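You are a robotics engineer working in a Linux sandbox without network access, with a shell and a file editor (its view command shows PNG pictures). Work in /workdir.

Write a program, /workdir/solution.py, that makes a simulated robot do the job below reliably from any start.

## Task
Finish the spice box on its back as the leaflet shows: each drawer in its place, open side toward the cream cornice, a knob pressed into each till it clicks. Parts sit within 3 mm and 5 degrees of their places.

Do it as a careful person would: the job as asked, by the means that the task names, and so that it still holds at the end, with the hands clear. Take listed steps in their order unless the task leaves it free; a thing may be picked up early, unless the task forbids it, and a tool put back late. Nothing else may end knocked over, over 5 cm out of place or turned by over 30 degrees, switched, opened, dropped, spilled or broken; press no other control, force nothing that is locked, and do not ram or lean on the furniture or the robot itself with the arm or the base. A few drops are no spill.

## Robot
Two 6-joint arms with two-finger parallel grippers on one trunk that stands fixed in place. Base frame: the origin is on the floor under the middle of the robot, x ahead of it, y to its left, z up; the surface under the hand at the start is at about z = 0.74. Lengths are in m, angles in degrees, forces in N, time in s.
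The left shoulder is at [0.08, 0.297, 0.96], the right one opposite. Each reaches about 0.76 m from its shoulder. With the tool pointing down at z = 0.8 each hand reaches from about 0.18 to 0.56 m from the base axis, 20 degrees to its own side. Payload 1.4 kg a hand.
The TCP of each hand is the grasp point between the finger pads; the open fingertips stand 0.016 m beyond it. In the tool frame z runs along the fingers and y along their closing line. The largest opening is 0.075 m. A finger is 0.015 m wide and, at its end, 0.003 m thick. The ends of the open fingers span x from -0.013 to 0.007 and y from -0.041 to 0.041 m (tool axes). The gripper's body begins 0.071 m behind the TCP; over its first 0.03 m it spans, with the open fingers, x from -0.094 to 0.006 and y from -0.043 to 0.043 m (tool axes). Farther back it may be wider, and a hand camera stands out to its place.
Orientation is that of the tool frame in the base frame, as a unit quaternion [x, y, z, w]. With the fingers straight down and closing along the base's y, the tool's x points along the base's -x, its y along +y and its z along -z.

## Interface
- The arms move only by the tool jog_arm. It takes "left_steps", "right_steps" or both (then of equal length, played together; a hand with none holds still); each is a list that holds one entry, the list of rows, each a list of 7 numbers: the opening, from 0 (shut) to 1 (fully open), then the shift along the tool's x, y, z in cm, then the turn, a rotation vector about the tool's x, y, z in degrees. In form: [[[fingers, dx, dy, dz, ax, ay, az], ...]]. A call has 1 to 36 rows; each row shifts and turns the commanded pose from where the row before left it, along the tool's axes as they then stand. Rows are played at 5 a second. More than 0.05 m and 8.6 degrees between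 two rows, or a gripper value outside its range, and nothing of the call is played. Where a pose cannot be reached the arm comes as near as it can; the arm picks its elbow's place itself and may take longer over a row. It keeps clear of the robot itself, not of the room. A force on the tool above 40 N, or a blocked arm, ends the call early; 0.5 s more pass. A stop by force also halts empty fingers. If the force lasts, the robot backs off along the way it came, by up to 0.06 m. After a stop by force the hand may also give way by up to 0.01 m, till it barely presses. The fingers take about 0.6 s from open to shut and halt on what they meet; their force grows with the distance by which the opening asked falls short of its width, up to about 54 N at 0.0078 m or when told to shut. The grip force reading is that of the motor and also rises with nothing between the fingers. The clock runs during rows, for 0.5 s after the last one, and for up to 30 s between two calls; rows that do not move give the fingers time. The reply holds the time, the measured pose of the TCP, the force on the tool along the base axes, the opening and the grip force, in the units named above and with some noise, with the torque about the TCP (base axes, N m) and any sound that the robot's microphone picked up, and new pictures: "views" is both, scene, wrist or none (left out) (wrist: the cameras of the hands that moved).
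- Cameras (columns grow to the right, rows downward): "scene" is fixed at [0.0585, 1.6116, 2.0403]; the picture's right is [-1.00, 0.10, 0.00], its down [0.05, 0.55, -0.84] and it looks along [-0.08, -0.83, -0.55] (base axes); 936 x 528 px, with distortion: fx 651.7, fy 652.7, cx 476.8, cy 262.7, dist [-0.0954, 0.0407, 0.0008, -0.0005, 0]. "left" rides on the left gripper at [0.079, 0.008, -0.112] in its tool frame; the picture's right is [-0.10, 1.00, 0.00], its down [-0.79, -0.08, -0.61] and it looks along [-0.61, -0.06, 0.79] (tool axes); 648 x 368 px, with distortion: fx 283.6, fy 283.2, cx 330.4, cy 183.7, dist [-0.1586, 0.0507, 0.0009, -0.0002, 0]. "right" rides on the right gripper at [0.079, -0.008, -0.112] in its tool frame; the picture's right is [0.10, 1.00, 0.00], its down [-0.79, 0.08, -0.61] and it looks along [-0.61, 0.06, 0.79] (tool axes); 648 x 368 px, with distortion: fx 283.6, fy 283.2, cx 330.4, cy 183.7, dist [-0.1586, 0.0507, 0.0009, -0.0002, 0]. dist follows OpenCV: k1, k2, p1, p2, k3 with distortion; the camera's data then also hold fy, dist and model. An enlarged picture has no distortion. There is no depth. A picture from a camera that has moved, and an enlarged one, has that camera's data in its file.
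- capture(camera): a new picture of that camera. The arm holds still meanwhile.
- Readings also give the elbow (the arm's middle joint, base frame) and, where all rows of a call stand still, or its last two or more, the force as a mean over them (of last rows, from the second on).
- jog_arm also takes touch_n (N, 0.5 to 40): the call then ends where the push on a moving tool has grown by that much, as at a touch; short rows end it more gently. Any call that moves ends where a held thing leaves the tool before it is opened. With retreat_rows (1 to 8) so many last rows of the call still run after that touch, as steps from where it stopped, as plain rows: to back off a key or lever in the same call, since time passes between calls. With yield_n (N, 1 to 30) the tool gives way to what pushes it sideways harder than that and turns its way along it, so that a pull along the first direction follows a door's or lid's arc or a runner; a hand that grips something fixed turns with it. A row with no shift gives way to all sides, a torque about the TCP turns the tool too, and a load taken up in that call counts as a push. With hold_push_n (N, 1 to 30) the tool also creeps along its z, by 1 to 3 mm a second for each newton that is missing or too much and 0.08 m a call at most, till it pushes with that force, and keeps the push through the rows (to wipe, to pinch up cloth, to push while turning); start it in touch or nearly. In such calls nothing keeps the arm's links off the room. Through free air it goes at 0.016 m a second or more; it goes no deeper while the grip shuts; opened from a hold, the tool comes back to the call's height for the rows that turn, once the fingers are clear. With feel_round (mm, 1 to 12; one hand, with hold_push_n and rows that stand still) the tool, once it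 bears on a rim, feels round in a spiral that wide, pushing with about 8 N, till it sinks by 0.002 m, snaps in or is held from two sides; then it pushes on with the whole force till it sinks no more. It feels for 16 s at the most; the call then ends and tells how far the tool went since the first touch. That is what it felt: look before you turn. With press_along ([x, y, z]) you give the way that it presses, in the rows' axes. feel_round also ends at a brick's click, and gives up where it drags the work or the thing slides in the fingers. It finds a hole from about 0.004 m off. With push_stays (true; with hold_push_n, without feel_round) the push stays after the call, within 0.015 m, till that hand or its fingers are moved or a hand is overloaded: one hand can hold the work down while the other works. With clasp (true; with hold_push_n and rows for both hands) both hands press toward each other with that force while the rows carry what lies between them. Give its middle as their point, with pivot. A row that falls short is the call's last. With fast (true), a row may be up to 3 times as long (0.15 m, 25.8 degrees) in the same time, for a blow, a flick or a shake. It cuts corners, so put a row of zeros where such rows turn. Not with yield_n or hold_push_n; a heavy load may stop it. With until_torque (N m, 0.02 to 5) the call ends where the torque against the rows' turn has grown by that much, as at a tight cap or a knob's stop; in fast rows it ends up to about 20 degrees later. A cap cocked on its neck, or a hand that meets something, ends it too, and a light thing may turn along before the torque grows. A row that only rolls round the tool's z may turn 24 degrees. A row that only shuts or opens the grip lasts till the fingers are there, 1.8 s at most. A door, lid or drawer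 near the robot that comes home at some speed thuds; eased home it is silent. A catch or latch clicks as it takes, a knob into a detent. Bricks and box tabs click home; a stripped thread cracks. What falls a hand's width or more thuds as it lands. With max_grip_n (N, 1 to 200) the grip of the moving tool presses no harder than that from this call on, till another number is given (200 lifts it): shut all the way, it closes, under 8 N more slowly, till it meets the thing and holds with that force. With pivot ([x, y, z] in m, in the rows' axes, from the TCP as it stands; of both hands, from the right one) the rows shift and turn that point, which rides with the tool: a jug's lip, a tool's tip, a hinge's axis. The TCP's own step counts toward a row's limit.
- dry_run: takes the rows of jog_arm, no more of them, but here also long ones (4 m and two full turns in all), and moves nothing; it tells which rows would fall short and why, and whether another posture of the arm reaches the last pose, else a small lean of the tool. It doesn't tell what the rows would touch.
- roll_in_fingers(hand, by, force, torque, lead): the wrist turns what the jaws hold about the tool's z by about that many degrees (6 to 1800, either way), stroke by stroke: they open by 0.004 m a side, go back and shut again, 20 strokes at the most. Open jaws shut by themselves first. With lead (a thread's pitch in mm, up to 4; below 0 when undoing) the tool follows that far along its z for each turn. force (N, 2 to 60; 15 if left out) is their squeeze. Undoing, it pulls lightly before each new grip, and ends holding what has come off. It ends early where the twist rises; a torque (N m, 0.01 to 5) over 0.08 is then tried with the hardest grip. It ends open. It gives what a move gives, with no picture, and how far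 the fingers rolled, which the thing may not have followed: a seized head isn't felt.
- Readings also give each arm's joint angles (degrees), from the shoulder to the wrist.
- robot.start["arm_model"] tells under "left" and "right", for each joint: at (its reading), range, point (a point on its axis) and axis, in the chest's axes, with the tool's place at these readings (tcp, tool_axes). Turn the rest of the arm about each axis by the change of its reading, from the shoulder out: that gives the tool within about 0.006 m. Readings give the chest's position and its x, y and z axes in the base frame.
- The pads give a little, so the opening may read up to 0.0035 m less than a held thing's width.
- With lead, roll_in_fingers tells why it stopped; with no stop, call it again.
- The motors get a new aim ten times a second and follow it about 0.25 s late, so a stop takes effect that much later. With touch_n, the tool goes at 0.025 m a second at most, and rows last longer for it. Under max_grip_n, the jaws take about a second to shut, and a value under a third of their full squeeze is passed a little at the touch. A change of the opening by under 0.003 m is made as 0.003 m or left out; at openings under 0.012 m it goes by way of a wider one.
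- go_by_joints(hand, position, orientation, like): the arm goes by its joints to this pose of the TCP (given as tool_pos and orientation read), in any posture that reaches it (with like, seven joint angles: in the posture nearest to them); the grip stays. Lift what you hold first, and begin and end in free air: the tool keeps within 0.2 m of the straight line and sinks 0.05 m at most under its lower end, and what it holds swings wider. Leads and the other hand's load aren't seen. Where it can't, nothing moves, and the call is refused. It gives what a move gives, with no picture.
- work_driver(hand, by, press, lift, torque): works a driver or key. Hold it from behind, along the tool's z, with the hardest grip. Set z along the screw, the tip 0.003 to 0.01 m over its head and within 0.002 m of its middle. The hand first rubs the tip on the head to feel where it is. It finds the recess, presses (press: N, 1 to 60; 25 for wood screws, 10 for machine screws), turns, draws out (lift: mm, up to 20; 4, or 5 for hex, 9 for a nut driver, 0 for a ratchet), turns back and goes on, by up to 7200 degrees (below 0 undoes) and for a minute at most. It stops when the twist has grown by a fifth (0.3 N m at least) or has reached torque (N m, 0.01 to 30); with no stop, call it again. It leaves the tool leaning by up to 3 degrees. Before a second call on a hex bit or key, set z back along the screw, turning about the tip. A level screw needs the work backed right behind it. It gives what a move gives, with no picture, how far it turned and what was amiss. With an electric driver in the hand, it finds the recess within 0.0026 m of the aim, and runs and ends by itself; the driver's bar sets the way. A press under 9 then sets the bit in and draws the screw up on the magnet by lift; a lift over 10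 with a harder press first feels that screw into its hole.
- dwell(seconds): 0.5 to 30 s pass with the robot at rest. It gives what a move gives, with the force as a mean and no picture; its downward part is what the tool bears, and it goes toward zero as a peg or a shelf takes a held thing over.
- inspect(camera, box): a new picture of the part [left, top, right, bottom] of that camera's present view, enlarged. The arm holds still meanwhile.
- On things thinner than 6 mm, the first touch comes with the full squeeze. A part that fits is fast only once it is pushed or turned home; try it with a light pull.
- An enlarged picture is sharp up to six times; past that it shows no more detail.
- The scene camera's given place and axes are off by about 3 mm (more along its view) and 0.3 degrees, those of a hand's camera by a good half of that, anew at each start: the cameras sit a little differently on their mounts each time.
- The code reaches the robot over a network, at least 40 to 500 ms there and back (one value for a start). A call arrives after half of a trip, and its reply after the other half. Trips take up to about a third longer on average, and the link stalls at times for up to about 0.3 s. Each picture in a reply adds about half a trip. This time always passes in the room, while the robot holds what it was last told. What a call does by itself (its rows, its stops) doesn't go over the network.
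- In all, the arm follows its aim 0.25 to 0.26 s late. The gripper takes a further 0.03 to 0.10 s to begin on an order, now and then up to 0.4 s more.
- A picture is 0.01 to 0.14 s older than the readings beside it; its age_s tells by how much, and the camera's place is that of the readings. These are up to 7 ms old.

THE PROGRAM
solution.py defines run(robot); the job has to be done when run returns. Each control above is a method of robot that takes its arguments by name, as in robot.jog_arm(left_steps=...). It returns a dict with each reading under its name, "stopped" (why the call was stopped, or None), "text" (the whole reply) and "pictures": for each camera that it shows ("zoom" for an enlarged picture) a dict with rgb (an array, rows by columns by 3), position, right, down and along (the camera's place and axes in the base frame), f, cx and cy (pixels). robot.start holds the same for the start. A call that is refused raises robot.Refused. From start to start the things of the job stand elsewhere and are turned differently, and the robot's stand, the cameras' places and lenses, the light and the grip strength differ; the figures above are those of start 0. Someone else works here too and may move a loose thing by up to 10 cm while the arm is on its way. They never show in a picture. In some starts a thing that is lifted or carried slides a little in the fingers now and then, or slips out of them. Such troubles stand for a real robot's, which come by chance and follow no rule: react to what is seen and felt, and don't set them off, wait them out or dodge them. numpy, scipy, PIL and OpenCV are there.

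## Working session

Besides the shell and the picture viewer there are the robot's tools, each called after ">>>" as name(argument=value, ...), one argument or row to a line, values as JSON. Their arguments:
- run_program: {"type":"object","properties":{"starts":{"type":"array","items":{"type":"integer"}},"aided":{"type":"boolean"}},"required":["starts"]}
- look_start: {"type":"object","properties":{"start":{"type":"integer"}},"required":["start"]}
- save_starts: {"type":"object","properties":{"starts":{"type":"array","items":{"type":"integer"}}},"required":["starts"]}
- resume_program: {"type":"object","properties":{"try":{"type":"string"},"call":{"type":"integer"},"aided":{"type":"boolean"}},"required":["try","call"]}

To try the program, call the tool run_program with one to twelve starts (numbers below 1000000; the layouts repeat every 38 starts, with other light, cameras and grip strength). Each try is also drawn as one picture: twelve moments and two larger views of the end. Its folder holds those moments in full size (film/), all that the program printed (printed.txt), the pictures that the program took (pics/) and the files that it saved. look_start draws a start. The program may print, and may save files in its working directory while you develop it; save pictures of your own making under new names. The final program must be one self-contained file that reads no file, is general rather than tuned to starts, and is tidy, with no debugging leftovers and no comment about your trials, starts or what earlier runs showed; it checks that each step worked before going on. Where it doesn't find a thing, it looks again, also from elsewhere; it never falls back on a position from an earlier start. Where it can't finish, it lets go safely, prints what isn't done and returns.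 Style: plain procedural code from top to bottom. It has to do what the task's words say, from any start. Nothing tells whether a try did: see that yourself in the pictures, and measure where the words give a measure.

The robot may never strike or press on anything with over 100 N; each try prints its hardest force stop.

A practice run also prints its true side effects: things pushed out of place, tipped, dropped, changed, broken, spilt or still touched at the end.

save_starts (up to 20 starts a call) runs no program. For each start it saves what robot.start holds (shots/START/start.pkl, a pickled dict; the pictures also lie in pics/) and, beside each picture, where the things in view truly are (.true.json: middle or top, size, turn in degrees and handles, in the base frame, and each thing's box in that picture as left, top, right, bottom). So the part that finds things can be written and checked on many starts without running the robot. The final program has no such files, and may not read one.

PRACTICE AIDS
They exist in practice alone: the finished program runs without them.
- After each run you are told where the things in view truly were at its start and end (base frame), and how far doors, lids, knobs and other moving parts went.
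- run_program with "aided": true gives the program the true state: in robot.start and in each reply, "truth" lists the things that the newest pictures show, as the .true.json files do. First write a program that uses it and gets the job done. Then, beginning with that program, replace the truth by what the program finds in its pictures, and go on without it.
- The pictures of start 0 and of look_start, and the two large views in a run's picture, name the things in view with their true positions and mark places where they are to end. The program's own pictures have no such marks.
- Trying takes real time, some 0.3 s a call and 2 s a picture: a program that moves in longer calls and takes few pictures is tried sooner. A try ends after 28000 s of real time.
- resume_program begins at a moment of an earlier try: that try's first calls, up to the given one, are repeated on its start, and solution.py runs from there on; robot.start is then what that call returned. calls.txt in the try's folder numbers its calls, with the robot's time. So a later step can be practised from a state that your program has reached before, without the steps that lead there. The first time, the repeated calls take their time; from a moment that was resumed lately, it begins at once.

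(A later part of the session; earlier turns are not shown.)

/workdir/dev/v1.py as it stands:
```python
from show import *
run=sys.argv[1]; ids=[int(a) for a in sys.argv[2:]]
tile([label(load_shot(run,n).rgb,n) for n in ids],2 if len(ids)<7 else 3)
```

>>> run_program(
  starts=[2,3,5,10,13,19],
)

```text
start 2: the program ran to its end; ended at 1934 s after 767 calls; force stops 0; side effects: none; picture: runs/023_start2/film.png
truly, at the start (base frame, m): blue spice drawer middle [0.423, -0.378, 0.784], turned 137.0 degrees; teal spice drawer middle [0.526, 0.136, 0.784], turned 100.0 degrees; green spice drawer middle [0.373, -0.261, 0.784], turned -179.0 degrees; yellow spice drawer middle [0.543, 0.274, 0.784], turned -47.0 degrees; purple spice drawer middle [0.307, -0.366, 0.784], turned 2.0 degrees; orange spice drawer middle [0.393, 0.294, 0.784], turned 145.0 degrees; cream spice drawer middle [0.454, 0.405, 0.78], turned 125.0 degrees; wooden peg knob middle [0.508, 0.388, 0.756], turned 56.0 degrees; wooden peg knob middle [0.377, -0.208, 0.758], turned 138.0 degrees; wooden peg knob middle [0.293, 0.127, 0.758], turned 106.0 degrees; wooden peg knob middle [0.425, -0.233, 0.758], turned -136.0 degrees; wooden peg knob middle [0.495, -0.192, 0.758], turned -42.0 degrees; wooden peg knob middle [0.481, -0.342, 0.758], turned -100.0 degrees; wooden peg knob middle [0.422, 0.136, 0.758], turned 43.0 degrees; spice box middle [0.478, -0.028, 0.791], turned -90.0 degrees; spice box work board middle [0.435, -0.028, 0.75], turned -90.0 degrees
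truly, at the end (base frame, m): blue spice drawer middle [0.492, 0.054, 0.79], turned -90.0 degrees; teal spice drawer middle [0.492, -0.001, 0.79], turned -90.0 degrees; green spice drawer middle [0.492, -0.056, 0.79], turned -90.0 degrees; yellow spice drawer middle [0.492, -0.111, 0.79], turned -90.0 degrees; purple spice drawer middle [0.437, 0.046, 0.79], turned -90.0 degrees; orange spice drawer middle [0.437, -0.029, 0.79], turned -90.0 degrees; cream spice drawer middle [0.437, -0.102, 0.79], turned -90.0 degrees; wooden peg knob middle [0.437, 0.046, 0.831], turned 69.0 degrees; wooden peg knob middle [0.492, -0.001, 0.831], turned -136.0 degrees; wooden peg knob middle [0.437, -0.029, 0.831], turned -134.0 degrees; wooden peg knob middle [0.492, -0.056, 0.831], turned -146.0 degrees; wooden peg knob middle [0.492, -0.111, 0.831], turned -92.0 degrees; wooden peg knob middle [0.437, -0.102, 0.831], turned -147.0 degrees; wooden peg knob middle [0.492, 0.054, 0.831], turned 87.0 degrees
767 1934.3 429 MB 66 s cpu

start 3: the program crashed; ended at 430 s after 175 calls; force stops 0; side effects: spice green is still touched; picture: runs/023_start3/film.png
truly, at the start (base frame, m): blue spice drawer middle [0.527, -0.257, 0.784], turned 33.0 degrees; teal spice drawer middle [0.428, 0.352, 0.775], turned 70.0 degrees; green spice drawer middle [0.35, -0.41, 0.784], turned 29.0 degrees; yellow spice drawer middle [0.475, 0.251, 0.784], turned 16.0 degrees; purple spice drawer middle [0.319, -0.318, 0.784], turned 132.0 degrees; orange spice drawer middle [0.573, 0.21, 0.784], turned -80.0 degrees; cream spice drawer middle [0.519, 0.125, 0.784], turned -176.0 degrees; wooden peg knob middle [0.489, 0.34, 0.749], turned 110.0 degrees; wooden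 peg knob middle [0.446, -0.253, 0.758], turned -121.0 degrees; wooden peg knob middle [0.341, 0.13, 0.758], turned 96.0 degrees; wooden peg knob middle [0.452, 0.122, 0.758], turned -121.0 degrees; wooden peg knob middle [0.289, 0.157, 0.758], turned -90.0 degrees; wooden peg knob middle [0.484, -0.334, 0.758], turned -24.0 degrees; wooden peg knob middle [0.505, -0.419, 0.758], turned -142.0 degrees; spice box middle [0.478, -0.078, 0.791], turned -90.0 degrees; spice box work board middle [0.435, -0.078, 0.75], turned -90.0 degrees
truly, at the end (base frame, m): blue spice drawer middle [0.537, -0.528, 0.775], turned 103.0 degrees; teal spice drawer middle [0.492, -0.05, 0.79], turned -90.0 degrees; green spice drawer middle [0.492, -0.109, 0.904], turned -90.0 degrees; yellow spice drawer middle [0.475, 0.251, 0.784], turned 16.0 degrees; purple spice drawer middle [0.319, -0.318, 0.784], turned 132.0 degrees; orange spice drawer middle [0.573, 0.21, 0.784], turned -80.0 degrees; cream spice drawer middle [0.519, 0.125, 0.784], turned -176.0 degrees; wooden peg knob middle [0.446, -0.253, 0.758], turned -121.0 degrees; wooden peg knob middle [0.484, -0.333, 0.758], turned -24.0 degrees; wooden peg knob middle [0.473, -0.386, 0.758], turned -164.0 degrees; spice box middle [0.478, -0.078, 0.791], turned -90.0 degrees; spice box work board middle [0.435, -0.078, 0.75], turned -90.0 degrees; spice box leaflet middle [0.747, 0.007, 0.873], turned -93.0 degrees
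Traceback (most recent call last):
  File "solution.py", line 1980, in run
    do_all(job, job.drawers)
    ~~~~~~^^^^^^^^^^^^^^^^^^
  File "solution.py", line 1967, in do_all
    thing.done = place(job, thing)
                 ~~~~~^^^^^^^^^^^^
  File "solution.py", line 1915, in place
    put_away(job, arm, hold)
    ~~~~~~~~^^^^^^^^^^^^^^^^
  File "solution.py", line 1653, in put_away
    places, costs = resting_places(job, hold.thing)
                    ~~~~~~~~~~~~~~^^^^^^^^^^^^^^^^^
  File "solution.py", line 1297, in resting_places
    radius = 28 * MM if thing.shape is KNOB else 48 * MM if is_lying(thing) else length(thing.shape.plate[1]) + 2 * MM
                                                            ~~~~~~~~^^^^^^^
  File "solution.py", line 1220, in is_lying
    return bool(drawer.pose[2, 2] < 0.7)
                ~~~~~~~~~~~^^^^^^
TypeError: 'NoneType' object is not subscriptable

start 5: the program crashed; ended at 1026 s after 456 calls; force stops 0; side effects: spice orange is still touched; picture: runs/023_start5/film.png
truly, at the start (base frame, m): blue spice drawer middle [0.267, -0.396, 0.784], turned -14.0 degrees; teal spice drawer middle [0.543, 0.012, 0.784], turned -46.0 degrees; green spice drawer middle [0.489, -0.468, 0.784], turned 120.0 degrees; yellow spice drawer middle [0.468, 0.269, 0.763], turned 15.0 degrees; purple spice drawer middle [0.405, -0.389, 0.784], turned 24.0 degrees; orange spice drawer middle [0.512, 0.124, 0.784], turned 90.0 degrees; cream spice drawer middle [0.337, 0.105, 0.784], turned 105.0 degrees; wooden peg knob middle [0.384, -0.018, 0.758], turned -90.0 degrees; wooden peg knob middle [0.234, 0.16, 0.758], turned -94.0 degrees; wooden peg knob middle [0.224, -0.104, 0.758], turned -81.0 degrees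; wooden peg knob middle [0.386, -0.448, 0.758], turned 0.0 degrees; wooden peg knob middle [0.387, -0.328, 0.758], turned 65.0 degrees; wooden peg knob middle [0.368, -0.505, 0.758], turned 170.0 degrees; wooden peg knob middle [0.238, -0.479, 0.758], turned 68.0 degrees; spice box middle [0.428, -0.178, 0.791], turned -90.0 degrees; spice box work board middle [0.385, -0.178, 0.75], turned -90.0 degrees
truly, at the end (base frame, m): blue spice drawer middle [0.478, -0.079, 0.79], turned -90.0 degrees; teal spice drawer middle [0.477, -0.134, 0.79], turned -90.0 degrees; green spice drawer middle [0.476, -0.188, 0.79], turned -91.0 degrees; yellow spice drawer middle [0.477, -0.244, 0.79], turned -90.0 degrees; purple spice drawer middle [0.422, -0.088, 0.79], turned -91.0 degrees; orange spice drawer middle [0.386, -0.18, 0.888], turned -90.0 degrees; cream spice drawer middle [0.337, 0.105, 0.784], turned 105.0 degrees; wooden peg knob middle [0.384, -0.018, 0.758], turned -90.0 degrees; wooden peg knob middle [0.234, 0.16, 0.758], turned -94.0 degrees; wooden peg knob middle [0.224, -0.104, 0.758], turned -81.0 degrees; wooden peg knob middle [0.386, -0.448, 0.758], turned 0.0 degrees; wooden peg knob middle [0.387, -0.328, 0.758], turned 65.0 degrees; wooden peg knob middle [0.368, -0.505, 0.758], turned 171.0 degrees; wooden peg knob middle [0.235, -0.487, 0.758], turned 26.0 degrees; spice box middle [0.462, -0.161, 0.791], turned -90.0 degrees; spice box work board middle [0.385, -0.178, 0.75], turned -90.0 degrees
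Traceback (most recent call last):
  File "solution.py", line 1980, in run
    do_all(job, job.drawers)
    ~~~~~~^^^^^^^^^^^^^^^^^^
  File "solution.py", line 1967, in do_all
    thing.done = place(job, thing)
                 ~~~~~^^^^^^^^^^^^
  File "solution.py", line 1915, in place
    put_away(job, arm, hold)
    ~~~~~~~~^^^^^^^^^^^^^^^^
  File "solution.py", line 1653, in put_away
    places, costs = resting_places(job, hold.thing)
                    ~~~~~~~~~~~~~~^^^^^^^^^^^^^^^^^
  File "solution.py", line 1297, in resting_places
    radius = 28 * MM if thing.shape is KNOB else 48 * MM if is_lying(thing) else length(thing.shape.plate[1]) + 2 * MM
                                                            ~~~~~~~~^^^^^^^
  File "solution.py", line 1220, in is_lying
    return bool(drawer.pose[2, 2] < 0.7)
                ~~~~~~~~~~~^^^^^^
TypeError: 'NoneType' object is not subscriptable

start 10: the program ran to its end; ended at 1702 s after 706 calls; force stops 0; side effects: none; picture: runs/023_start10/film.png
truly, at the start (base frame, m): blue spice drawer middle [0.555, -0.306, 0.784], turned 18.0 degrees; teal spice drawer middle [0.377, 0.25, 0.784], turned -103.0 degrees; green spice drawer middle [0.448, -0.337, 0.784], turned -153.0 degrees; yellow spice drawer middle [0.578, 0.161, 0.784], turned -91.0 degrees; purple spice drawer middle [0.574, -0.204, 0.784], turned -100.0 degrees; orange spice drawer middle [0.487, 0.325, 0.784], turned -111.0 degrees; cream spice drawer middle [0.375, 0.348, 0.784], turned -54.0 degrees; wooden peg knob middle [0.399, -0.214, 0.758], turned -27.0 degrees; wooden peg knob middle [0.3, 0.271, 0.758], turned -151.0 degrees; wooden peg knob middle [0.36, 0.038, 0.758], turned -83.0 degrees; wooden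 peg knob middle [0.301, -0.304, 0.758], turned 154.0 degrees; wooden peg knob middle [0.3, 0.203, 0.758], turned -162.0 degrees; wooden peg knob middle [0.459, -0.185, 0.758], turned -111.0 degrees; wooden peg knob middle [0.286, -0.111, 0.758], turned -19.0 degrees; spice box work board middle [0.435, -0.028, 0.75], turned -90.0 degrees; spice box middle [0.478, -0.028, 0.791], turned -90.0 degrees
truly, at the end (base frame, m): blue spice drawer middle [0.491, 0.056, 0.79], turned -90.0 degrees; teal spice drawer middle [0.492, 0.0, 0.79], turned -90.0 degrees; green spice drawer middle [0.492, -0.054, 0.79], turned -90.0 degrees; purple spice drawer middle [0.436, 0.047, 0.79], turned -90.0 degrees; orange spice drawer middle [0.437, -0.027, 0.79], turned -90.0 degrees; cream spice drawer middle [0.437, -0.1, 0.79], turned -90.0 degrees; wooden peg knob middle [0.437, -0.027, 0.831], turned 124.0 degrees; wooden peg knob middle [0.492, 0.0, 0.831], turned -146.0 degrees; wooden peg knob middle [0.491, 0.056, 0.831], turned 135.0 degrees; wooden peg knob middle [0.492, -0.054, 0.831], turned -134.0 degrees; wooden peg knob middle [0.436, 0.047, 0.831], turned 134.0 degrees
706 1701.8 420 MB 60 s cpu

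start 13: the program ran to its end; ended at 2198 s after 846 calls; force stops 0; side effects: none; picture: runs/023_start13/film.png
truly, at the start (base frame, m): blue spice drawer middle [0.304, -0.372, 0.784], turned -103.0 degrees; teal spice drawer middle [0.401, 0.276, 0.784], turned -74.0 degrees; green spice drawer middle [0.397, -0.439, 0.782], turned -49.0 degrees; yellow spice drawer middle [0.331, 0.187, 0.784], turned 147.0 degrees; purple spice drawer middle [0.525, -0.321, 0.784], turned 121.0 degrees; orange spice drawer middle [0.437, 0.176, 0.784], turned -76.0 degrees; cream spice drawer middle [0.519, 0.427, 0.763], turned 166.0 degrees; wooden peg knob middle [0.354, -0.115, 0.758], turned -162.0 degrees; wooden peg knob middle [0.594, 0.159, 0.758], turned -31.0 degrees; wooden peg knob middle [0.291, 0.039, 0.758], turned -101.0 degrees; wooden peg knob middle [0.447, -0.314, 0.758], turned -171.0 degrees; wooden peg knob middle [0.281, -0.152, 0.758], turned -114.0 degrees; wooden peg knob middle [0.321, -0.242, 0.758], turned -104.0 degrees; spice box middle [0.478, -0.028, 0.791], turned -90.0 degrees; spice box work board middle [0.435, -0.028, 0.75], turned -90.0 degrees
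truly, at the end (base frame, m): blue spice drawer middle [0.492, 0.055, 0.79], turned -90.0 degrees; teal spice drawer middle [0.492, 0.0, 0.79], turned -90.0 degrees; green spice drawer middle [0.492, -0.056, 0.79], turned -90.0 degrees; yellow spice drawer middle [0.492, -0.11, 0.79], turned -90.0 degrees; purple spice drawer middle [0.436, 0.046, 0.79], turned -90.0 degrees; orange spice drawer middle [0.437, -0.027, 0.79], turned -90.0 degrees; cream spice drawer middle [0.436, -0.101, 0.79], turned -90.0 degrees; wooden peg knob middle [0.492, -0.056, 0.831], turned -148.0 degrees; wooden peg knob middle [0.492, 0.055, 0.831], turned -140.0 degrees; wooden peg knob middle [0.492, 0.0, 0.831], turned -165.0 degrees; wooden peg knob middle [0.436, -0.101, 0.831], turned -167.0 degrees; wooden peg knob middle [0.436, 0.046, 0.831], turned 46.0 degrees; wooden peg knob middle [0.437, -0.027, 0.831], turned 42.0 degrees; wooden peg knob middle [0.492, -0.11, 0.831], turned -166.0 degrees
846 2198.3 426 MB 97 s cpu

start 19: the program ran to its end; ended at 17135 s after 6988 calls; force stops 0; side effects: none; picture: runs/023_start19/film.png
truly, at the start (base frame, m): blue spice drawer middle [0.372, -0.393, 0.784], turned 151.0 degrees; teal spice drawer middle [0.433, 0.27, 0.784], turned 166.0 degrees; green spice drawer middle [0.384, -0.216, 0.784], turned 92.0 degrees; yellow spice drawer middle [0.203, 0.329, 0.784], turned 81.0 degrees; purple spice drawer middle [0.215, -0.24, 0.784], turned -53.0 degrees; orange spice drawer middle [0.305, 0.154, 0.784], turned -117.0 degrees; cream spice drawer middle [0.329, 0.357, 0.784], turned -65.0 degrees; wooden peg knob middle [0.486, 0.32, 0.758], turned 69.0 degrees; wooden peg knob middle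 [0.451, 0.131, 0.758], turned 127.0 degrees; wooden peg knob middle [0.25, -0.032, 0.758], turned 109.0 degrees; wooden peg knob middle [0.259, -0.355, 0.758], turned -77.0 degrees; wooden peg knob middle [0.209, -0.306, 0.758], turned -166.0 degrees; wooden peg knob middle [0.181, -0.035, 0.758], turned -158.0 degrees; spice box middle [0.378, -0.028, 0.791], turned -90.0 degrees; spice box work board middle [0.335, -0.028, 0.75], turned -90.0 degrees; spice box leaflet middle [0.69, -0.005, 0.873], turned -103.0 degrees
truly, at the end (base frame, m): blue spice drawer middle [0.406, 0.062, 0.79], turned -89.0 degrees; teal spice drawer middle [0.406, 0.007, 0.79], turned -89.0 degrees; green spice drawer middle [0.408, -0.049, 0.79], turned -89.0 degrees; yellow spice drawer middle [0.409, -0.105, 0.79], turned -179.0 degrees; purple spice drawer middle [0.351, 0.051, 0.79], turned -89.0 degrees; orange spice drawer middle [0.353, -0.022, 0.79], turned -89.0 degrees; cream spice drawer middle [0.354, -0.096, 0.79], turned -89.0 degrees; wooden peg knob middle [0.406, 0.062, 0.831], turned 136.0 degrees; wooden peg knob middle [0.406, 0.006, 0.832], turned 171.0 degrees; wooden peg knob middle [0.228, 0.252, 0.758], turned -115.0 degrees; wooden peg knob middle [0.408, -0.049, 0.831], turned -144.0 degrees; wooden peg knob middle [0.255, -0.253, 0.758], turned -21.0 degrees; wooden peg knob middle [0.187, -0.328, 0.758], turned 6.0 degrees; wooden peg knob middle [0.182, -0.035, 0.758], turned -156.0 degrees
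Not done: the teal drawer has no knob.
Not done: the green drawer has no knob.
Not done: the yellow drawer has no knob.
Not done: the purple drawer has no knob.
Not done: the orange drawer has no knob.
Not done: the cream drawer has no knob.
6988 17135.4 421 MB 1207 s cpu
```

```bash
tail -n +1 /tmp/mem.log | awk 'NR%12==1' | cut -c1-150 | head -30; cd /workdir/runs; for s in 2 3 5 10 13; do echo == $s; grep -E "MOVE|RESULT|LOST|NUDGE" 023_start$s/log.txt | cut -c1-170 | head -60 | awk '{print}' | wc -l; done
```

```text
18:00:21 Mem: 3984 340 3372 13 492 3644 15/0.5 13/0.2 4/0.0 3/0.0 3/0.0 3/0.0 3/0.0 3/0.0
18:12:21 Mem: 3984 1615 2061 13 533 2369 308/5.8 307/5.3 306/7.9 298/5.3 297/6.3 18/0.2 16/0.2 16/0.2
18:24:21 Mem: 3984 1364 2356 13 492 2620 308/3.2 306/5.1 298/3.3 298/5.3 18/0.3 16/0.2 16/0.2 16/0.1
18:36:22 Mem: 3984 1369 2400 13 443 2615 308/2.6 306/4.0 299/2.6 298/6.5 17/0.3 16/0.2 16/0.2 16/0.2
18:48:22 Mem: 3984 839 3082 13 291 3144 306/3.4 298/5.1 16/0.1 16/0.1 15/0.5 15/0.3 4/0.0 4/0.0
19:00:22 Mem: 3984 611 3391 13 209 3372 298/4.2 16/0.1 15/0.5 14/0.3 4/0.0 4/0.0 3/0.0 3/0.0
19:12:22 Mem: 3984 616 3371 13 225 3368 298/4.4 16/0.1 15/0.5 14/0.3 4/0.0 4/0.0 3/0.0 3/0.0
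19:24:23 Mem: 3984 608 3397 13 206 3376 299/4.7 16/0.1 15/0.5 15/0.3 4/0.0 4/0.0 3/0.0 3/0.0
19:36:23 Mem: 3984 610 3397 13 201 3374 299/4.3 16/0.1 15/0.5 14/0.3 4/0.0 4/0.0 3/0.0 3/0.0
19:48:23 Mem: 3984 614 3373 13 226 3370 299/6.5 16/0.1 15/0.5 14/0.3 4/0.0 4/0.0 3/0.0 3/0.0
20:00:23 Mem: 3984 615 3384 13 214 3369 299/6.4 16/0.1 15/0.5 14/0.3 4/0.0 4/0.0 3/0.0 3/0.0
20:12:24 Mem: 3984 613 3392 13 205 3371 299/5.8 16/0.1 15/0.5 14/0.3 4/0.0 4/0.0 3/0.0 3/0.0
20:24:24 Mem: 3984 613 3396 13 198 3371 299/5.4 16/0.1 15/0.5 14/0.3 4/0.0 4/0.0 3/0.0 3/0.0
20:36:24 Mem: 3984 606 3407 13 189 3377 299/5.0 16/0.1 15/0.5 14/0.3 4/0.0 4/0.0 3/0.0 3/0.0
20:48:25 Mem: 3984 610 3401 13 193 3374 299/4.7 16/0.1 15/0.5 14/0.3 4/0.0 4/0.0 3/0.0 3/0.0
21:00:25 Mem: 3984 608 3404 13 190 3375 299/4.5 16/0.1 15/0.5 14/0.3 4/0.0 4/0.0 3/0.0 3/0.0
21:12:26 Mem: 3984 591 3412 13 209 3393 299/4.4 16/0.1 15/0.5 14/0.3 4/0.0 4/0.0 3/0.0 3/0.0
21:24:26 Mem: 3984 589 3413 13 210 3395 299/5.6 16/0.1 15/0.5 14/0.3 4/0.0 4/0.0 3/0.0 3/0.0
21:36:26 Mem: 3984 592 3392 13 231 3391 299/6.5 16/0.1 15/0.5 14/0.3 4/0.0 4/0.0 3/0.0 3/0.0
21:48:27 Mem: 3984 592 3393 13 230 3392 300/7.2 16/0.1 15/0.5 14/0.3 4/0.0 4/0.0 3/0.0 3/0.0
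22:00:27 Mem: 3984 586 3421 13 200 3397 300/6.9 16/0.1 15/0.5 14/0.3 4/0.0 4/0.0 3/0.0 3/0.0
22:12:27 Mem: 3984 579 3436 13 185 3405 300/6.6 16/0.1 15/0.5 14/0.3 4/0.0 4/0.0 3/0.0 3/0.0
22:24:27 Mem: 3984 582 3432 13 188 3402 300/6.3 16/0.1 15/0.5 14/0.3 4/0.0 4/0.0 3/0.0 3/0.0
22:36:28 Mem: 3984 584 3422 13 203 3399 300/6.1 16/0.1 15/0.5 14/0.3 4/0.0 4/0.0 3/0.0 3/0.0
22:48:28 Mem: 3984 588 3420 13 199 3396 300/5.8 16/0.1 15/0.5 14/0.3 4/0.0 4/0.0 3/0.0 3/0.0
23:00:28 Mem: 3984 590 3413 13 210 3394 300/5.7 16/0.1 15/0.5 14/0.3 4/0.0 4/0.0 3/0.0 3/0.0
23:12:28 Mem: 3984 583 3428 13 193 3401 300/5.5 16/0.1 15/0.5 14/0.2 4/0.0 4/0.0 3/0.0 3/0.0
23:24:28 Mem: 3984 588 3420 13 199 3396 300/5.3 16/0.1 15/0.5 14/0.2 4/0.0 4/0.0 3/0.0 3/0.0
23:36:29 Mem: 3984 584 3427 13 193 3400 300/5.1 16/0.1 15/0.5 14/0.2 4/0.0 4/0.0 3/0.0 3/0.0
23:48:29 Mem: 3984 582 3431 13 189 3401 300/5.0 16/0.1 15/0.5 14/0.2 4/0.0 4/0.0 3/0.0 3/0.0
== 2
36
== 3
6
== 5
15
== 10
33
== 13
45
```

```bash
cd /workdir/runs; grep -vE "settle|anchor|DUMP|spot" 023_start3/log.txt | cut -c1-200 | tail -70
```

```text
[5]   find_box left [(430, 0.79), (429, 0.81), (430, 0.79), (427, 0.8), (287, 0.85), (428, 0.79)]
[38]   find_box right [(493, 0.81), (413, 0.82), (395, 0.81), (312, 0.84), (492, 0.82), (483, 0.82)]
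[68]   leaflet 0.07077847878763995 [  0.     0.   -64.   186.96  88.   -85.  ]
[68]   found cream 0.63 [ 54.31 203.7  -40.92] tint [-0.15 -0.15]
[68]   found yellow 0.62 [  9.94 329.47 -41.  ] tint [0.05 0.69]
[68]   found orange 0.59 [108.68 288.28 -40.91] tint [ 0.25 -0.  ]
[68]   found purple 0.56 [-146.36 -240.45  -40.65] tint [ 0.28 -0.53]
[68]   found blue 0.56 [  61.96 -179.37  -40.06] tint [-0.34 -0.6 ]
[68]   found green 0.53 [-115.6  -332.25  -40.82] tint [-0.28 -0.07]
[68]   found teal 0.49 [-36.67 430.8  -50.19] tint [-1.   -0.35]
[68] MOVE blue right cost 2.12 to None [  61.25 -179.41   -5.07] [  44.44 -360.     -6.  ] tilt 13.0 12.0 True 146.1
[70]   see blue zoom 1.5 hits 73 share 0.63 [ 1.02 -0.4   1.    0.25 -1.36 -2.65] [  62.32 -178.46   -7.69]
[78]   take True 45.3 [-0.1   0.15 -0.17  0.36  0.28 -1.18]
[81]   held blue zoom 1.5 hits 67 share 0.71 of 1 [ 0.93  0.2  -0.07 -0.34 -1.63  1.29]
[90]   see blue zoom 1.3 hits 25 share 0.22 [ 21.77 -17.56  -9.65  -1.93  -2.03  -6.6 ] [  46.79 -364.83    4.23]
[90]   LOST blue
[131] RESULT blue False 316.5
[133]   see teal zoom 2.1 hits 102 share 0.73 [-1.03 -0.33  0.71 -0.75  1.26 -0.45] [-36.62 430.04 -15.62]
[133]   sides teal [ 0.8  -1.42 -0.51 -1.31]
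[133] MOVE teal left cost 1.52 to teal [-36.62 430.04 -15.62] [27.5 27.5 25. ] tilt 36.0 36.0 True 331.6
[135]   see teal zoom 1.3 hits 80 share 0.69 [ 0.83 -0.47 -1.   -0.14 -0.74 -1.49] [-36.23 430.69 -17.11]
[139]   take True 45.3 [-0.08 -0.1   0.16  0.35 -0.23 -1.3 ]
[143]   held teal zoom 1.7 hits 64 share 0.74 of 1 [-0.64  0.04  0.82 -0.22  0.22  2.3 ]
[152]   entered [-1  1  0] 19.508150768123024 [-1.86  1.23 50.48] [ 2.3 -1.2  2. ]
[153]   lowered [-0.09  0.04  0.01 -0.91 -0.88  2.93] [0.4 0.5 2.3]
[158]   in cell share 0.82 62 unlike 0.20 [-0.13  0.13 -0.62]
[158] RESULT teal True 381.1
[161]   see green zoom 1.8 hits 99 share 0.71 [-0.28 -0.23 -0.59  1.29 -1.18  1.05] [-115.18 -330.58   -4.77]
[161]   sides green [ 0.45 -0.8  -0.8  -2.3 ]
[161] MOVE green right cost 1.41 to green [-115.18 -330.58   -4.77] [ 27.5 -27.5  25. ] tilt 13.0 14.0 True 392.3
[163]   see green zoom 1.7 hits 83 share 0.71 [ 0.67  0.34  0.41 -1.92  1.6  -2.38] [-115.68 -333.01   -7.17]
[170]   take True 45.3 [-0.09  0.02 -0.03  0.94  0.34 -0.96]
[174]   held green zoom 2.5 hits 77 share 0.79 of 3 [-11.96  -2.6    0.05   0.49  -2.6   -5.81]
```

```bash
cd /workdir/dev; ls ../runs/023_start3/s | tr '\n' ' '; sed -n '/^\[81\]/,/^\[92\]/p' ../runs/023_start3/log.txt | cut -c1-160; python3 v1.py ../runs/023_start3 70 81 90 163 173 174
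```

```text
0005.pkl 0007.pkl 0009.pkl 0011.pkl 0013.pkl 0015.pkl 0017.pkl 0019.pkl 0021.pkl 0023.pkl 0025.pkl 0027.pkl 0029.pkl 0031.pkl 0033.pkl 0035.pkl 0038.pkl 0040.pkl 0042.pkl 0044.pkl 0046.pkl 0048.pkl 0050.pkl 0052.pkl 0054.pkl 0056.pkl 0058.pkl 0060.pkl 0062.pkl 0064.pkl 0066.pkl 0068.pkl 0070.pkl 0081.pkl 0090.pkl 0092.pkl 0094.pkl 0096.pkl 0098.pkl 0100.pkl 0102.pkl 0104.pkl 0106.pkl 0108.pkl 0110.pkl 0112.pkl 0114.pkl 0116.pkl 0119.pkl 0121.pkl 0123.pkl 0125.pkl 0127.pkl 0129.pkl 0131.pkl 0133.pkl 0135.pkl 0142.pkl 0143.pkl 0157.pkl 0158.pkl 0161.pkl 0163.pkl 0173.pkl 0174.pkl [81]   held blue zoom 1.5 hits 67 share 0.71 of 1 [ 0.93  0.2  -0.07 -0.34 -1.63  1.29]
[85]   settle 3 [ -0.18   1.03   0.09  -2.7    2.22 -13.26]
[90]   see blue zoom 1.3 hits 25 share 0.22 [ 21.77 -17.56  -9.65  -1.93  -2.03  -6.6 ] [  46.79 -364.83    4.23]
[90]   LOST blue
[92]   anchor right blur 3 hits 54 share 0.95 [ 0.17 -0.04  0.09  0.26  0.45 -0.25]
```

View /workdir/v/a.png

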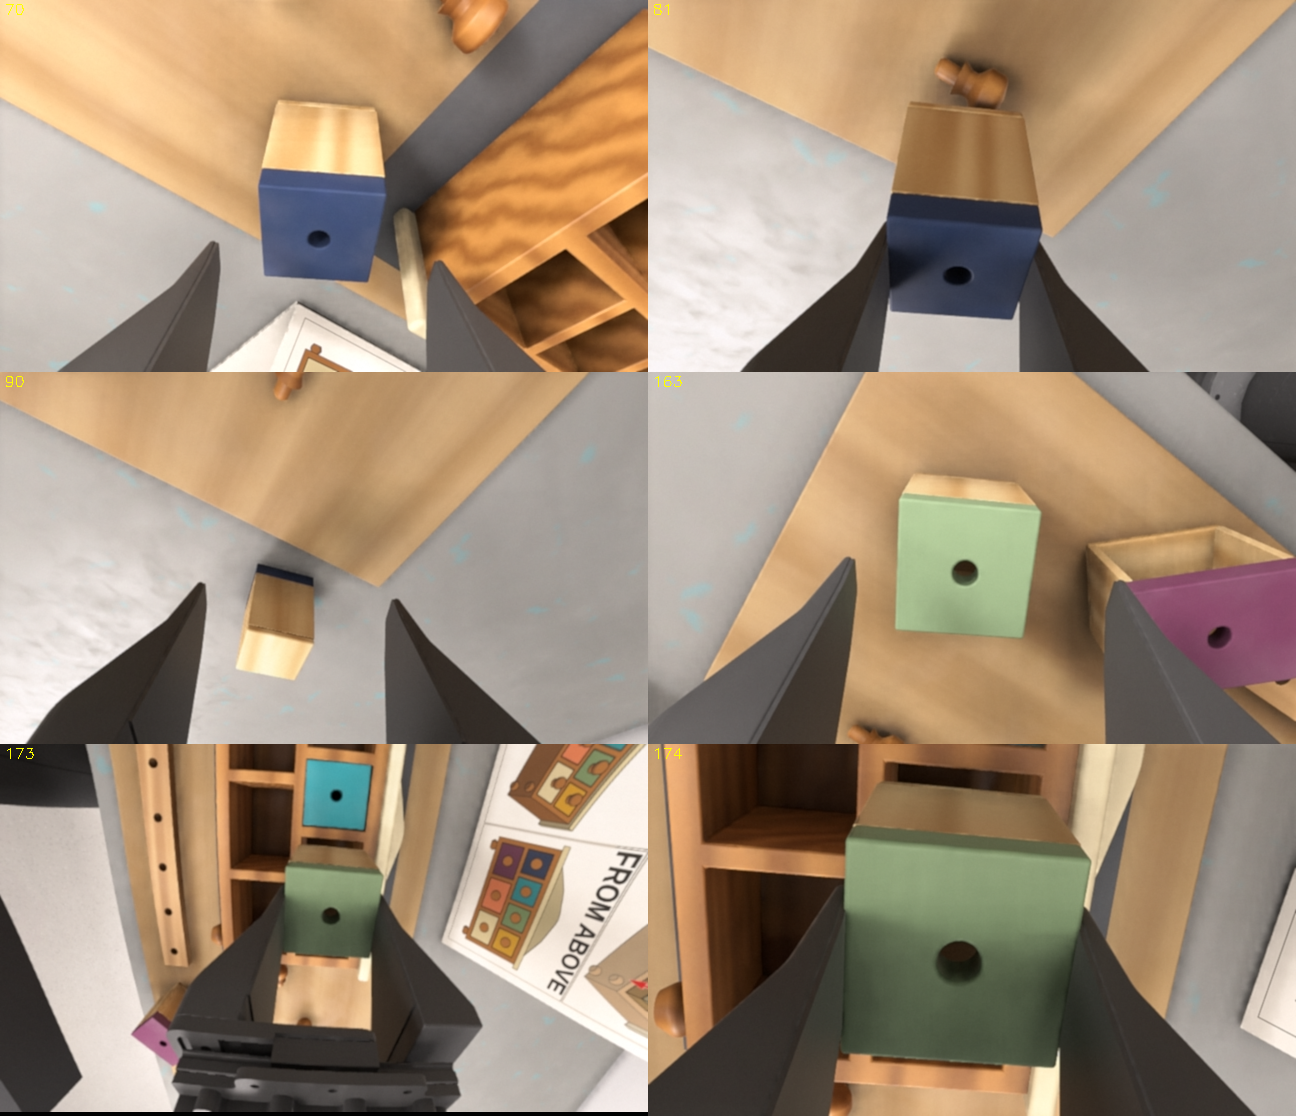

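```bash
cd /workdir/runs; grep -vE "settle|DUMP|spot" 023_start5/log.txt | awk -F'[][]' '$2>72' | grep -vE "anchor.*share 0.[89]" | cut -c1-190 | tail -75
```

```text
[224]   sides yellow [ 1.52  0.   -1.33 -5.49]
[224] MOVE yellow left cost 3.42 to None [ 67.84 481.83 -62.84] [-142.72  215.    -53.  ] tilt 17.0 15.0 True 467.3
[227]   see yellow zoom 1.3 hits 66 share 0.93 [ 1.74  0.21  0.98 -0.79 -1.46 -1.93] [ 66.34 480.46 -61.31]
[239]   take True 45.4 [-0.26  0.03  0.1   0.72  0.29 -0.97]
[242]   held yellow zoom 1.3 hits 46 share 0.88 of 1 [ 1.11  0.31  0.14 -0.51 -1.12 -1.05]
[249]   see yellow zoom 1.3 hits 95 share 0.81 [-1.68  0.37  4.25 -0.02  2.35 -1.  ] [-143.24  216.42  -54.3 ]
[249] MOVE yellow right cost 2.31 to None [-143.24  216.42  -54.3 ] [-150.   -276.92   -6.  ] tilt 40.0 52.0 True 535.3
[252]   see yellow zoom 1.7 hits 94 share 0.80 [ 1.88  0.11 -3.76  1.21 -0.18  0.94] [-144.24  215.25  -54.23]
[261]   take True 45.199999999999996 [ 0.04 -0.   -0.17 -1.91 -1.   -0.98]
[265]   held yellow zoom 1.9 hits 70 share 0.79 of 1 [10.36 -1.16 -0.    0.15 -0.2  -1.49]
[272]   see yellow zoom 1.4 hits 82 share 0.70 [-1.21 -1.78  0.03 -1.39 -3.02 -0.97] [-153.87 -276.4    -7.29]
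[272] MOVE yellow right cost 1.00 to yellow [-153.87 -276.4    -7.29] [ 27.5 -82.5  16. ] tilt 0.0 0.0 True 604.0
[274]   see yellow zoom 1.8 hits 81 share 0.69 [ 0.   -0.05  0.41  0.2   0.58  0.19] [-153.46 -275.95   -7.1 ]
[277]   take True 44.9 [ 0.1  -0.04 -0.   -0.56 -0.84 -0.78]
[281]   held yellow zoom 2.2 hits 56 share 0.57 of 7 [-1.01 -0.66 -0.48  0.78  0.22 -1.14]
[290]   entered [-1  1  0] 1.7587745888446582 [-14.97  11.71  68.24] [ 4.1  0.4 14.1]
[294]   held yellow zoom 2.2 hits 71 share 0.72 of 1 [ 1.07  0.99  0.61 -1.06 -0.59  1.74]
[301]   entered [-1 -1  0] 16.505474542810635 [-1.97 -0.81 53.49] [0.9 1.1 1.8]
[302]   lowered [ 0.16 -0.12  0.07  0.91  0.84  1.24] [-0.1  0.5  1.5]
[306]   anchor right blur 3 hits 288 share 0.78 [ 0.04  0.15  0.1  -0.   -0.04 -0.25]
[307]   in cell share 0.88 67 unlike 0.20 [-0.34  0.38  2.65]
[310]   anchor right blur 3 hits 278 share 0.73 [ 0.09 -0.22  0.    0.1   0.05  0.21]
[313]   press 5 [-2.17 -0.5  -4.3 ] [-0.9 -1.1  7.6]
[314]   press 9 [-2.26 -0.26 -4.9 ] [-1.9 -1.3 11.2]
[318]   anchor right blur 3 hits 292 share 0.74 [ 0.05 -0.05 -0.05 -0.14 -0.41 -0.13]
[319]   in cell share 0.86 65 unlike 0.15 [-0.19  0.28  2.1 ]
[322]   anchor right blur 3 hits 298 share 0.73 [ 0.07 -0.1  -0.05  0.21 -0.25 -0.67]
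[325]   press 5 [-2.3  -0.77 -2.96] [ 0.2 -0.3  8. ]
[326]   press 9 [-2.29 -0.73 -3.46] [ 0.3  0.5 11.8]
[330]   anchor right blur 3 hits 292 share 0.73 [ 0.06 -0.04  0.06 -0.79  0.23  0.03]
[331]   in cell share 0.86 65 unlike 0.15 [-0.1   0.42  2.23]
[334]   anchor right blur 3 hits 300 share 0.73 [ 0.07 -0.15  0.07  0.02  0.07 -0.38]
[338]   press 5 [ 0.2  -0.67 -3.09] [-4.1 -0.6  5.3]
[339]   press 9 [ 0.22 -0.63 -3.99] [-4.5 -0.9  9.4]
[343]   anchor right blur 3 hits 285 share 0.72 [ 0.06 -0.11 -0.04 -0.33 -0.24  0.13]
[344]   in cell share 0.87 66 unlike 0.16 [0.06 0.46 1.99]
[344] RESULT yellow True 715.8
[344] MOVE purple right cost 1.52 to purple [  -9.93 -211.94   -6.13] [-27.5   73.33  16.  ] tilt 13.0 14.0 True 715.8
[346]   see purple zoom 1.6 hits 109 share 0.81 [ 0.44 -7.8  -0.01  0.31 -0.6  -1.56] [  -9.5  -211.4    -7.69]
[354]   take True 63.4 [ 0.13 -0.07  0.07 -0.45  0.22 -1.29]
[357]   anchor right blur 3 hits 273 share 0.72 [ 0.06  0.05 -0.08 -0.58  0.48 -0.49]
[358]   held purple zoom 2.4 hits 102 share 0.84 of 1 [ 0.19 -9.52  0.11 -2.3  -0.71 -5.01]
[364]   entered [-1 -1  0] 11.096928912887515 [59.81 21.04 44.64] [ 5.2  2.4 11.1]
[365]   lowered [  4.55 -10.34  -1.09  35.36  13.37  23.74] [ 8.4  2.7 15.4]
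[369]   anchor right blur 3 hits 46 share 0.13 [ 0.08 -0.06 -0.14  0.56 -0.36  0.11]
[370]   in cell share 0.08 7 unlike 0.43 [-0.5   0.02  5.52]
[370]   LOST purple
[372]   anchor right blur 2 hits 259 share 0.50 [-0.07 -0.02 -0.07  0.71 -0.76 -0.56]
[374]   anchor right blur 2 hits 210 share 0.40 [ 0.01 -0.    0.01 -0.02  0.12 -0.4 ]
[376]   anchor right blur 2 hits 256 share 0.49 [-0.07  0.06  0.06  0.17  0.37 -0.68]
[378]   anchor right blur 2 hits 165 share 0.36 [ 0.04  0.12  0.03 -0.42  0.65 -0.36]
[380]   anchor right blur 2 hits 205 share 0.52 [ 0.16 -0.06  0.07 -0.3   0.94  0.03]
[382]   anchor right blur 2 hits 126 share 0.32 [-0.06 -0.12 -0.06  0.82 -0.4  -0.32]
[384]   anchor right blur 4 hits 73 share 0.50 [-0.03 -0.06 -0.07 -0.24  0.54 -0.52]
[386]   anchor right blur 2 hits 154 share 0.35 [ 0.03 -0.1  -0.05  0.57  0.86 -0.28]
[388]   anchor right blur 2 hits 293 share 0.77 [-0.09  0.09 -0.01  0.   -0.3  -0.4 ]
[392]   anchor right blur 3 hits 52 share 0.35 [-0.11 -0.05 -0.3   0.37 -1.31 -0.07]
[396]   anchor right blur 2 hits 45 share 1.00 [-0.11 -0.03  0.02  0.17 -0.31 -0.16]
[399]   anchor left blur 2 hits 30 share 0.77 [ 0.14 -0.09  0.05  0.57  1.46  0.16]
[401]   anchor left blur 2 hits 364 share 0.64 [ 0.08 -0.08  0.29  2.16  1.52 -0.95]
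[403]   anchor left blur 4 hits 48 share 0.28 [ 0.01  0.04  0.05 -0.25 -0.48  0.2 ]
[405]   anchor left blur 4 hits 46 share 0.29 [-0.48 -0.12  0.08  0.09  0.67 -1.08]
[407]   anchor left blur 2 hits 105 share 0.50 [-0.17 -0.13  0.09  0.73  0.6  -0.58]
[409]   anchor left blur 2 hits 74 share 0.67 [-0.09 -0.11 -0.03  0.39  0.2  -0.17]
[413] RESULT purple False 868.9
[413] MOVE orange left cost 2.19 to None [ 97.34 302.59  -5.68] [ 16.67 249.23  -6.  ] tilt 13.0 14.0 True 868.9
[415]   see orange zoom 2.2 hits 117 share 0.92 [ 0.65 -0.46  0.3  -0.39 -1.76 -0.28] [ 97.76 304.34  -5.93]
[427]   take True 45.4 [-0.05 -0.08  0.    0.62 -0.66 -0.92]
[430]   held orange zoom 1.4 hits 74 share 0.63 of 7 [-7.48 -6.57 -0.53  0.98 -0.56 -4.8 ]
[436]   see orange zoom 1.3 hits 108 share 0.70 [ 3.61  4.3   2.37 -7.21 12.11 -2.36] [ 14.72 262.51  -5.76]
[436] MOVE orange right cost 1.09 to orange [ 14.72 262.51  -5.76] [-27.5   0.   16. ] tilt 27.0 24.0 True 960.3
[439]   see orange zoom 1.3 hits 87 share 0.76 [-2.84 -4.04 -0.42  2.3  -1.25 -0.53] [ 16.4  260.57  -6.52]
[451]   take True 45.199999999999996 [ 0.03  0.03  0.03 -0.3  -0.24 -1.09]
[454]   anchor right blur 3 hits 134 share 0.47 [ 0.13 -0.08 -0.13  1.03  0.15 -0.2 ]
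[455]   held orange zoom 1.6 hits 72 share 0.71 of 1 [-1.1  -0.13  0.17  0.16  0.99 -5.77]
```

```bash
cd /workdir/dev; sed -n '/^\[277\]/,/^\[302\]/p;/^\[357\]/,/^\[369\]/p' ../runs/023_start5/log.txt | cut -c1-160;  python3 v1.py ../runs/023_start5 280 281 293 294 357 358 369 370 455
```

```text
[277]   take True 44.9 [ 0.1  -0.04 -0.   -0.56 -0.84 -0.78]
[280]   anchor right blur 3 hits 281 share 0.84 [ 0.14  0.23  0.04 -0.66 -0.13  0.12]
[281]   held yellow zoom 2.2 hits 56 share 0.57 of 7 [-1.01 -0.66 -0.48  0.78  0.22 -1.14]
[286]   settle 4 [-0.08 -0.69 -0.03 -0.36 -1.18 -0.55]
[290]   entered [-1  1  0] 1.7587745888446582 [-14.97  11.71  68.24] [ 4.1  0.4 14.1]
[293]   anchor right blur 3 hits 296 share 0.87 [ 0.04  0.07 -0.02 -0.09 -1.27  1.29]
[294]   held yellow zoom 2.2 hits 71 share 0.72 of 1 [ 1.07  0.99  0.61 -1.06 -0.59  1.74]
[297]   settle 2 [ 0.02 -1.19  0.04 -0.46 -0.47 -3.15]
[301]   entered [-1 -1  0] 16.505474542810635 [-1.97 -0.81 53.49] [0.9 1.1 1.8]
[302]   lowered [ 0.16 -0.12  0.07  0.91  0.84  1.24] [-0.1  0.5  1.5]
[357]   anchor right blur 3 hits 273 share 0.72 [ 0.06  0.05 -0.08 -0.58  0.48 -0.49]
[358]   held purple zoom 2.4 hits 102 share 0.84 of 1 [ 0.19 -9.52  0.11 -2.3  -0.71 -5.01]
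[360]   settle 1 [ 0.43 -0.75 -0.37  0.46  0.42 -1.2 ]
[364]   entered [-1 -1  0] 11.096928912887515 [59.81 21.04 44.64] [ 5.2  2.4 11.1]
[365]   lowered [  4.55 -10.34  -1.09  35.36  13.37  23.74] [ 8.4  2.7 15.4]
[369]   anchor right blur 3 hits 46 share 0.13 [ 0.08 -0.06 -0.14  0.56 -0.36  0.11]
```

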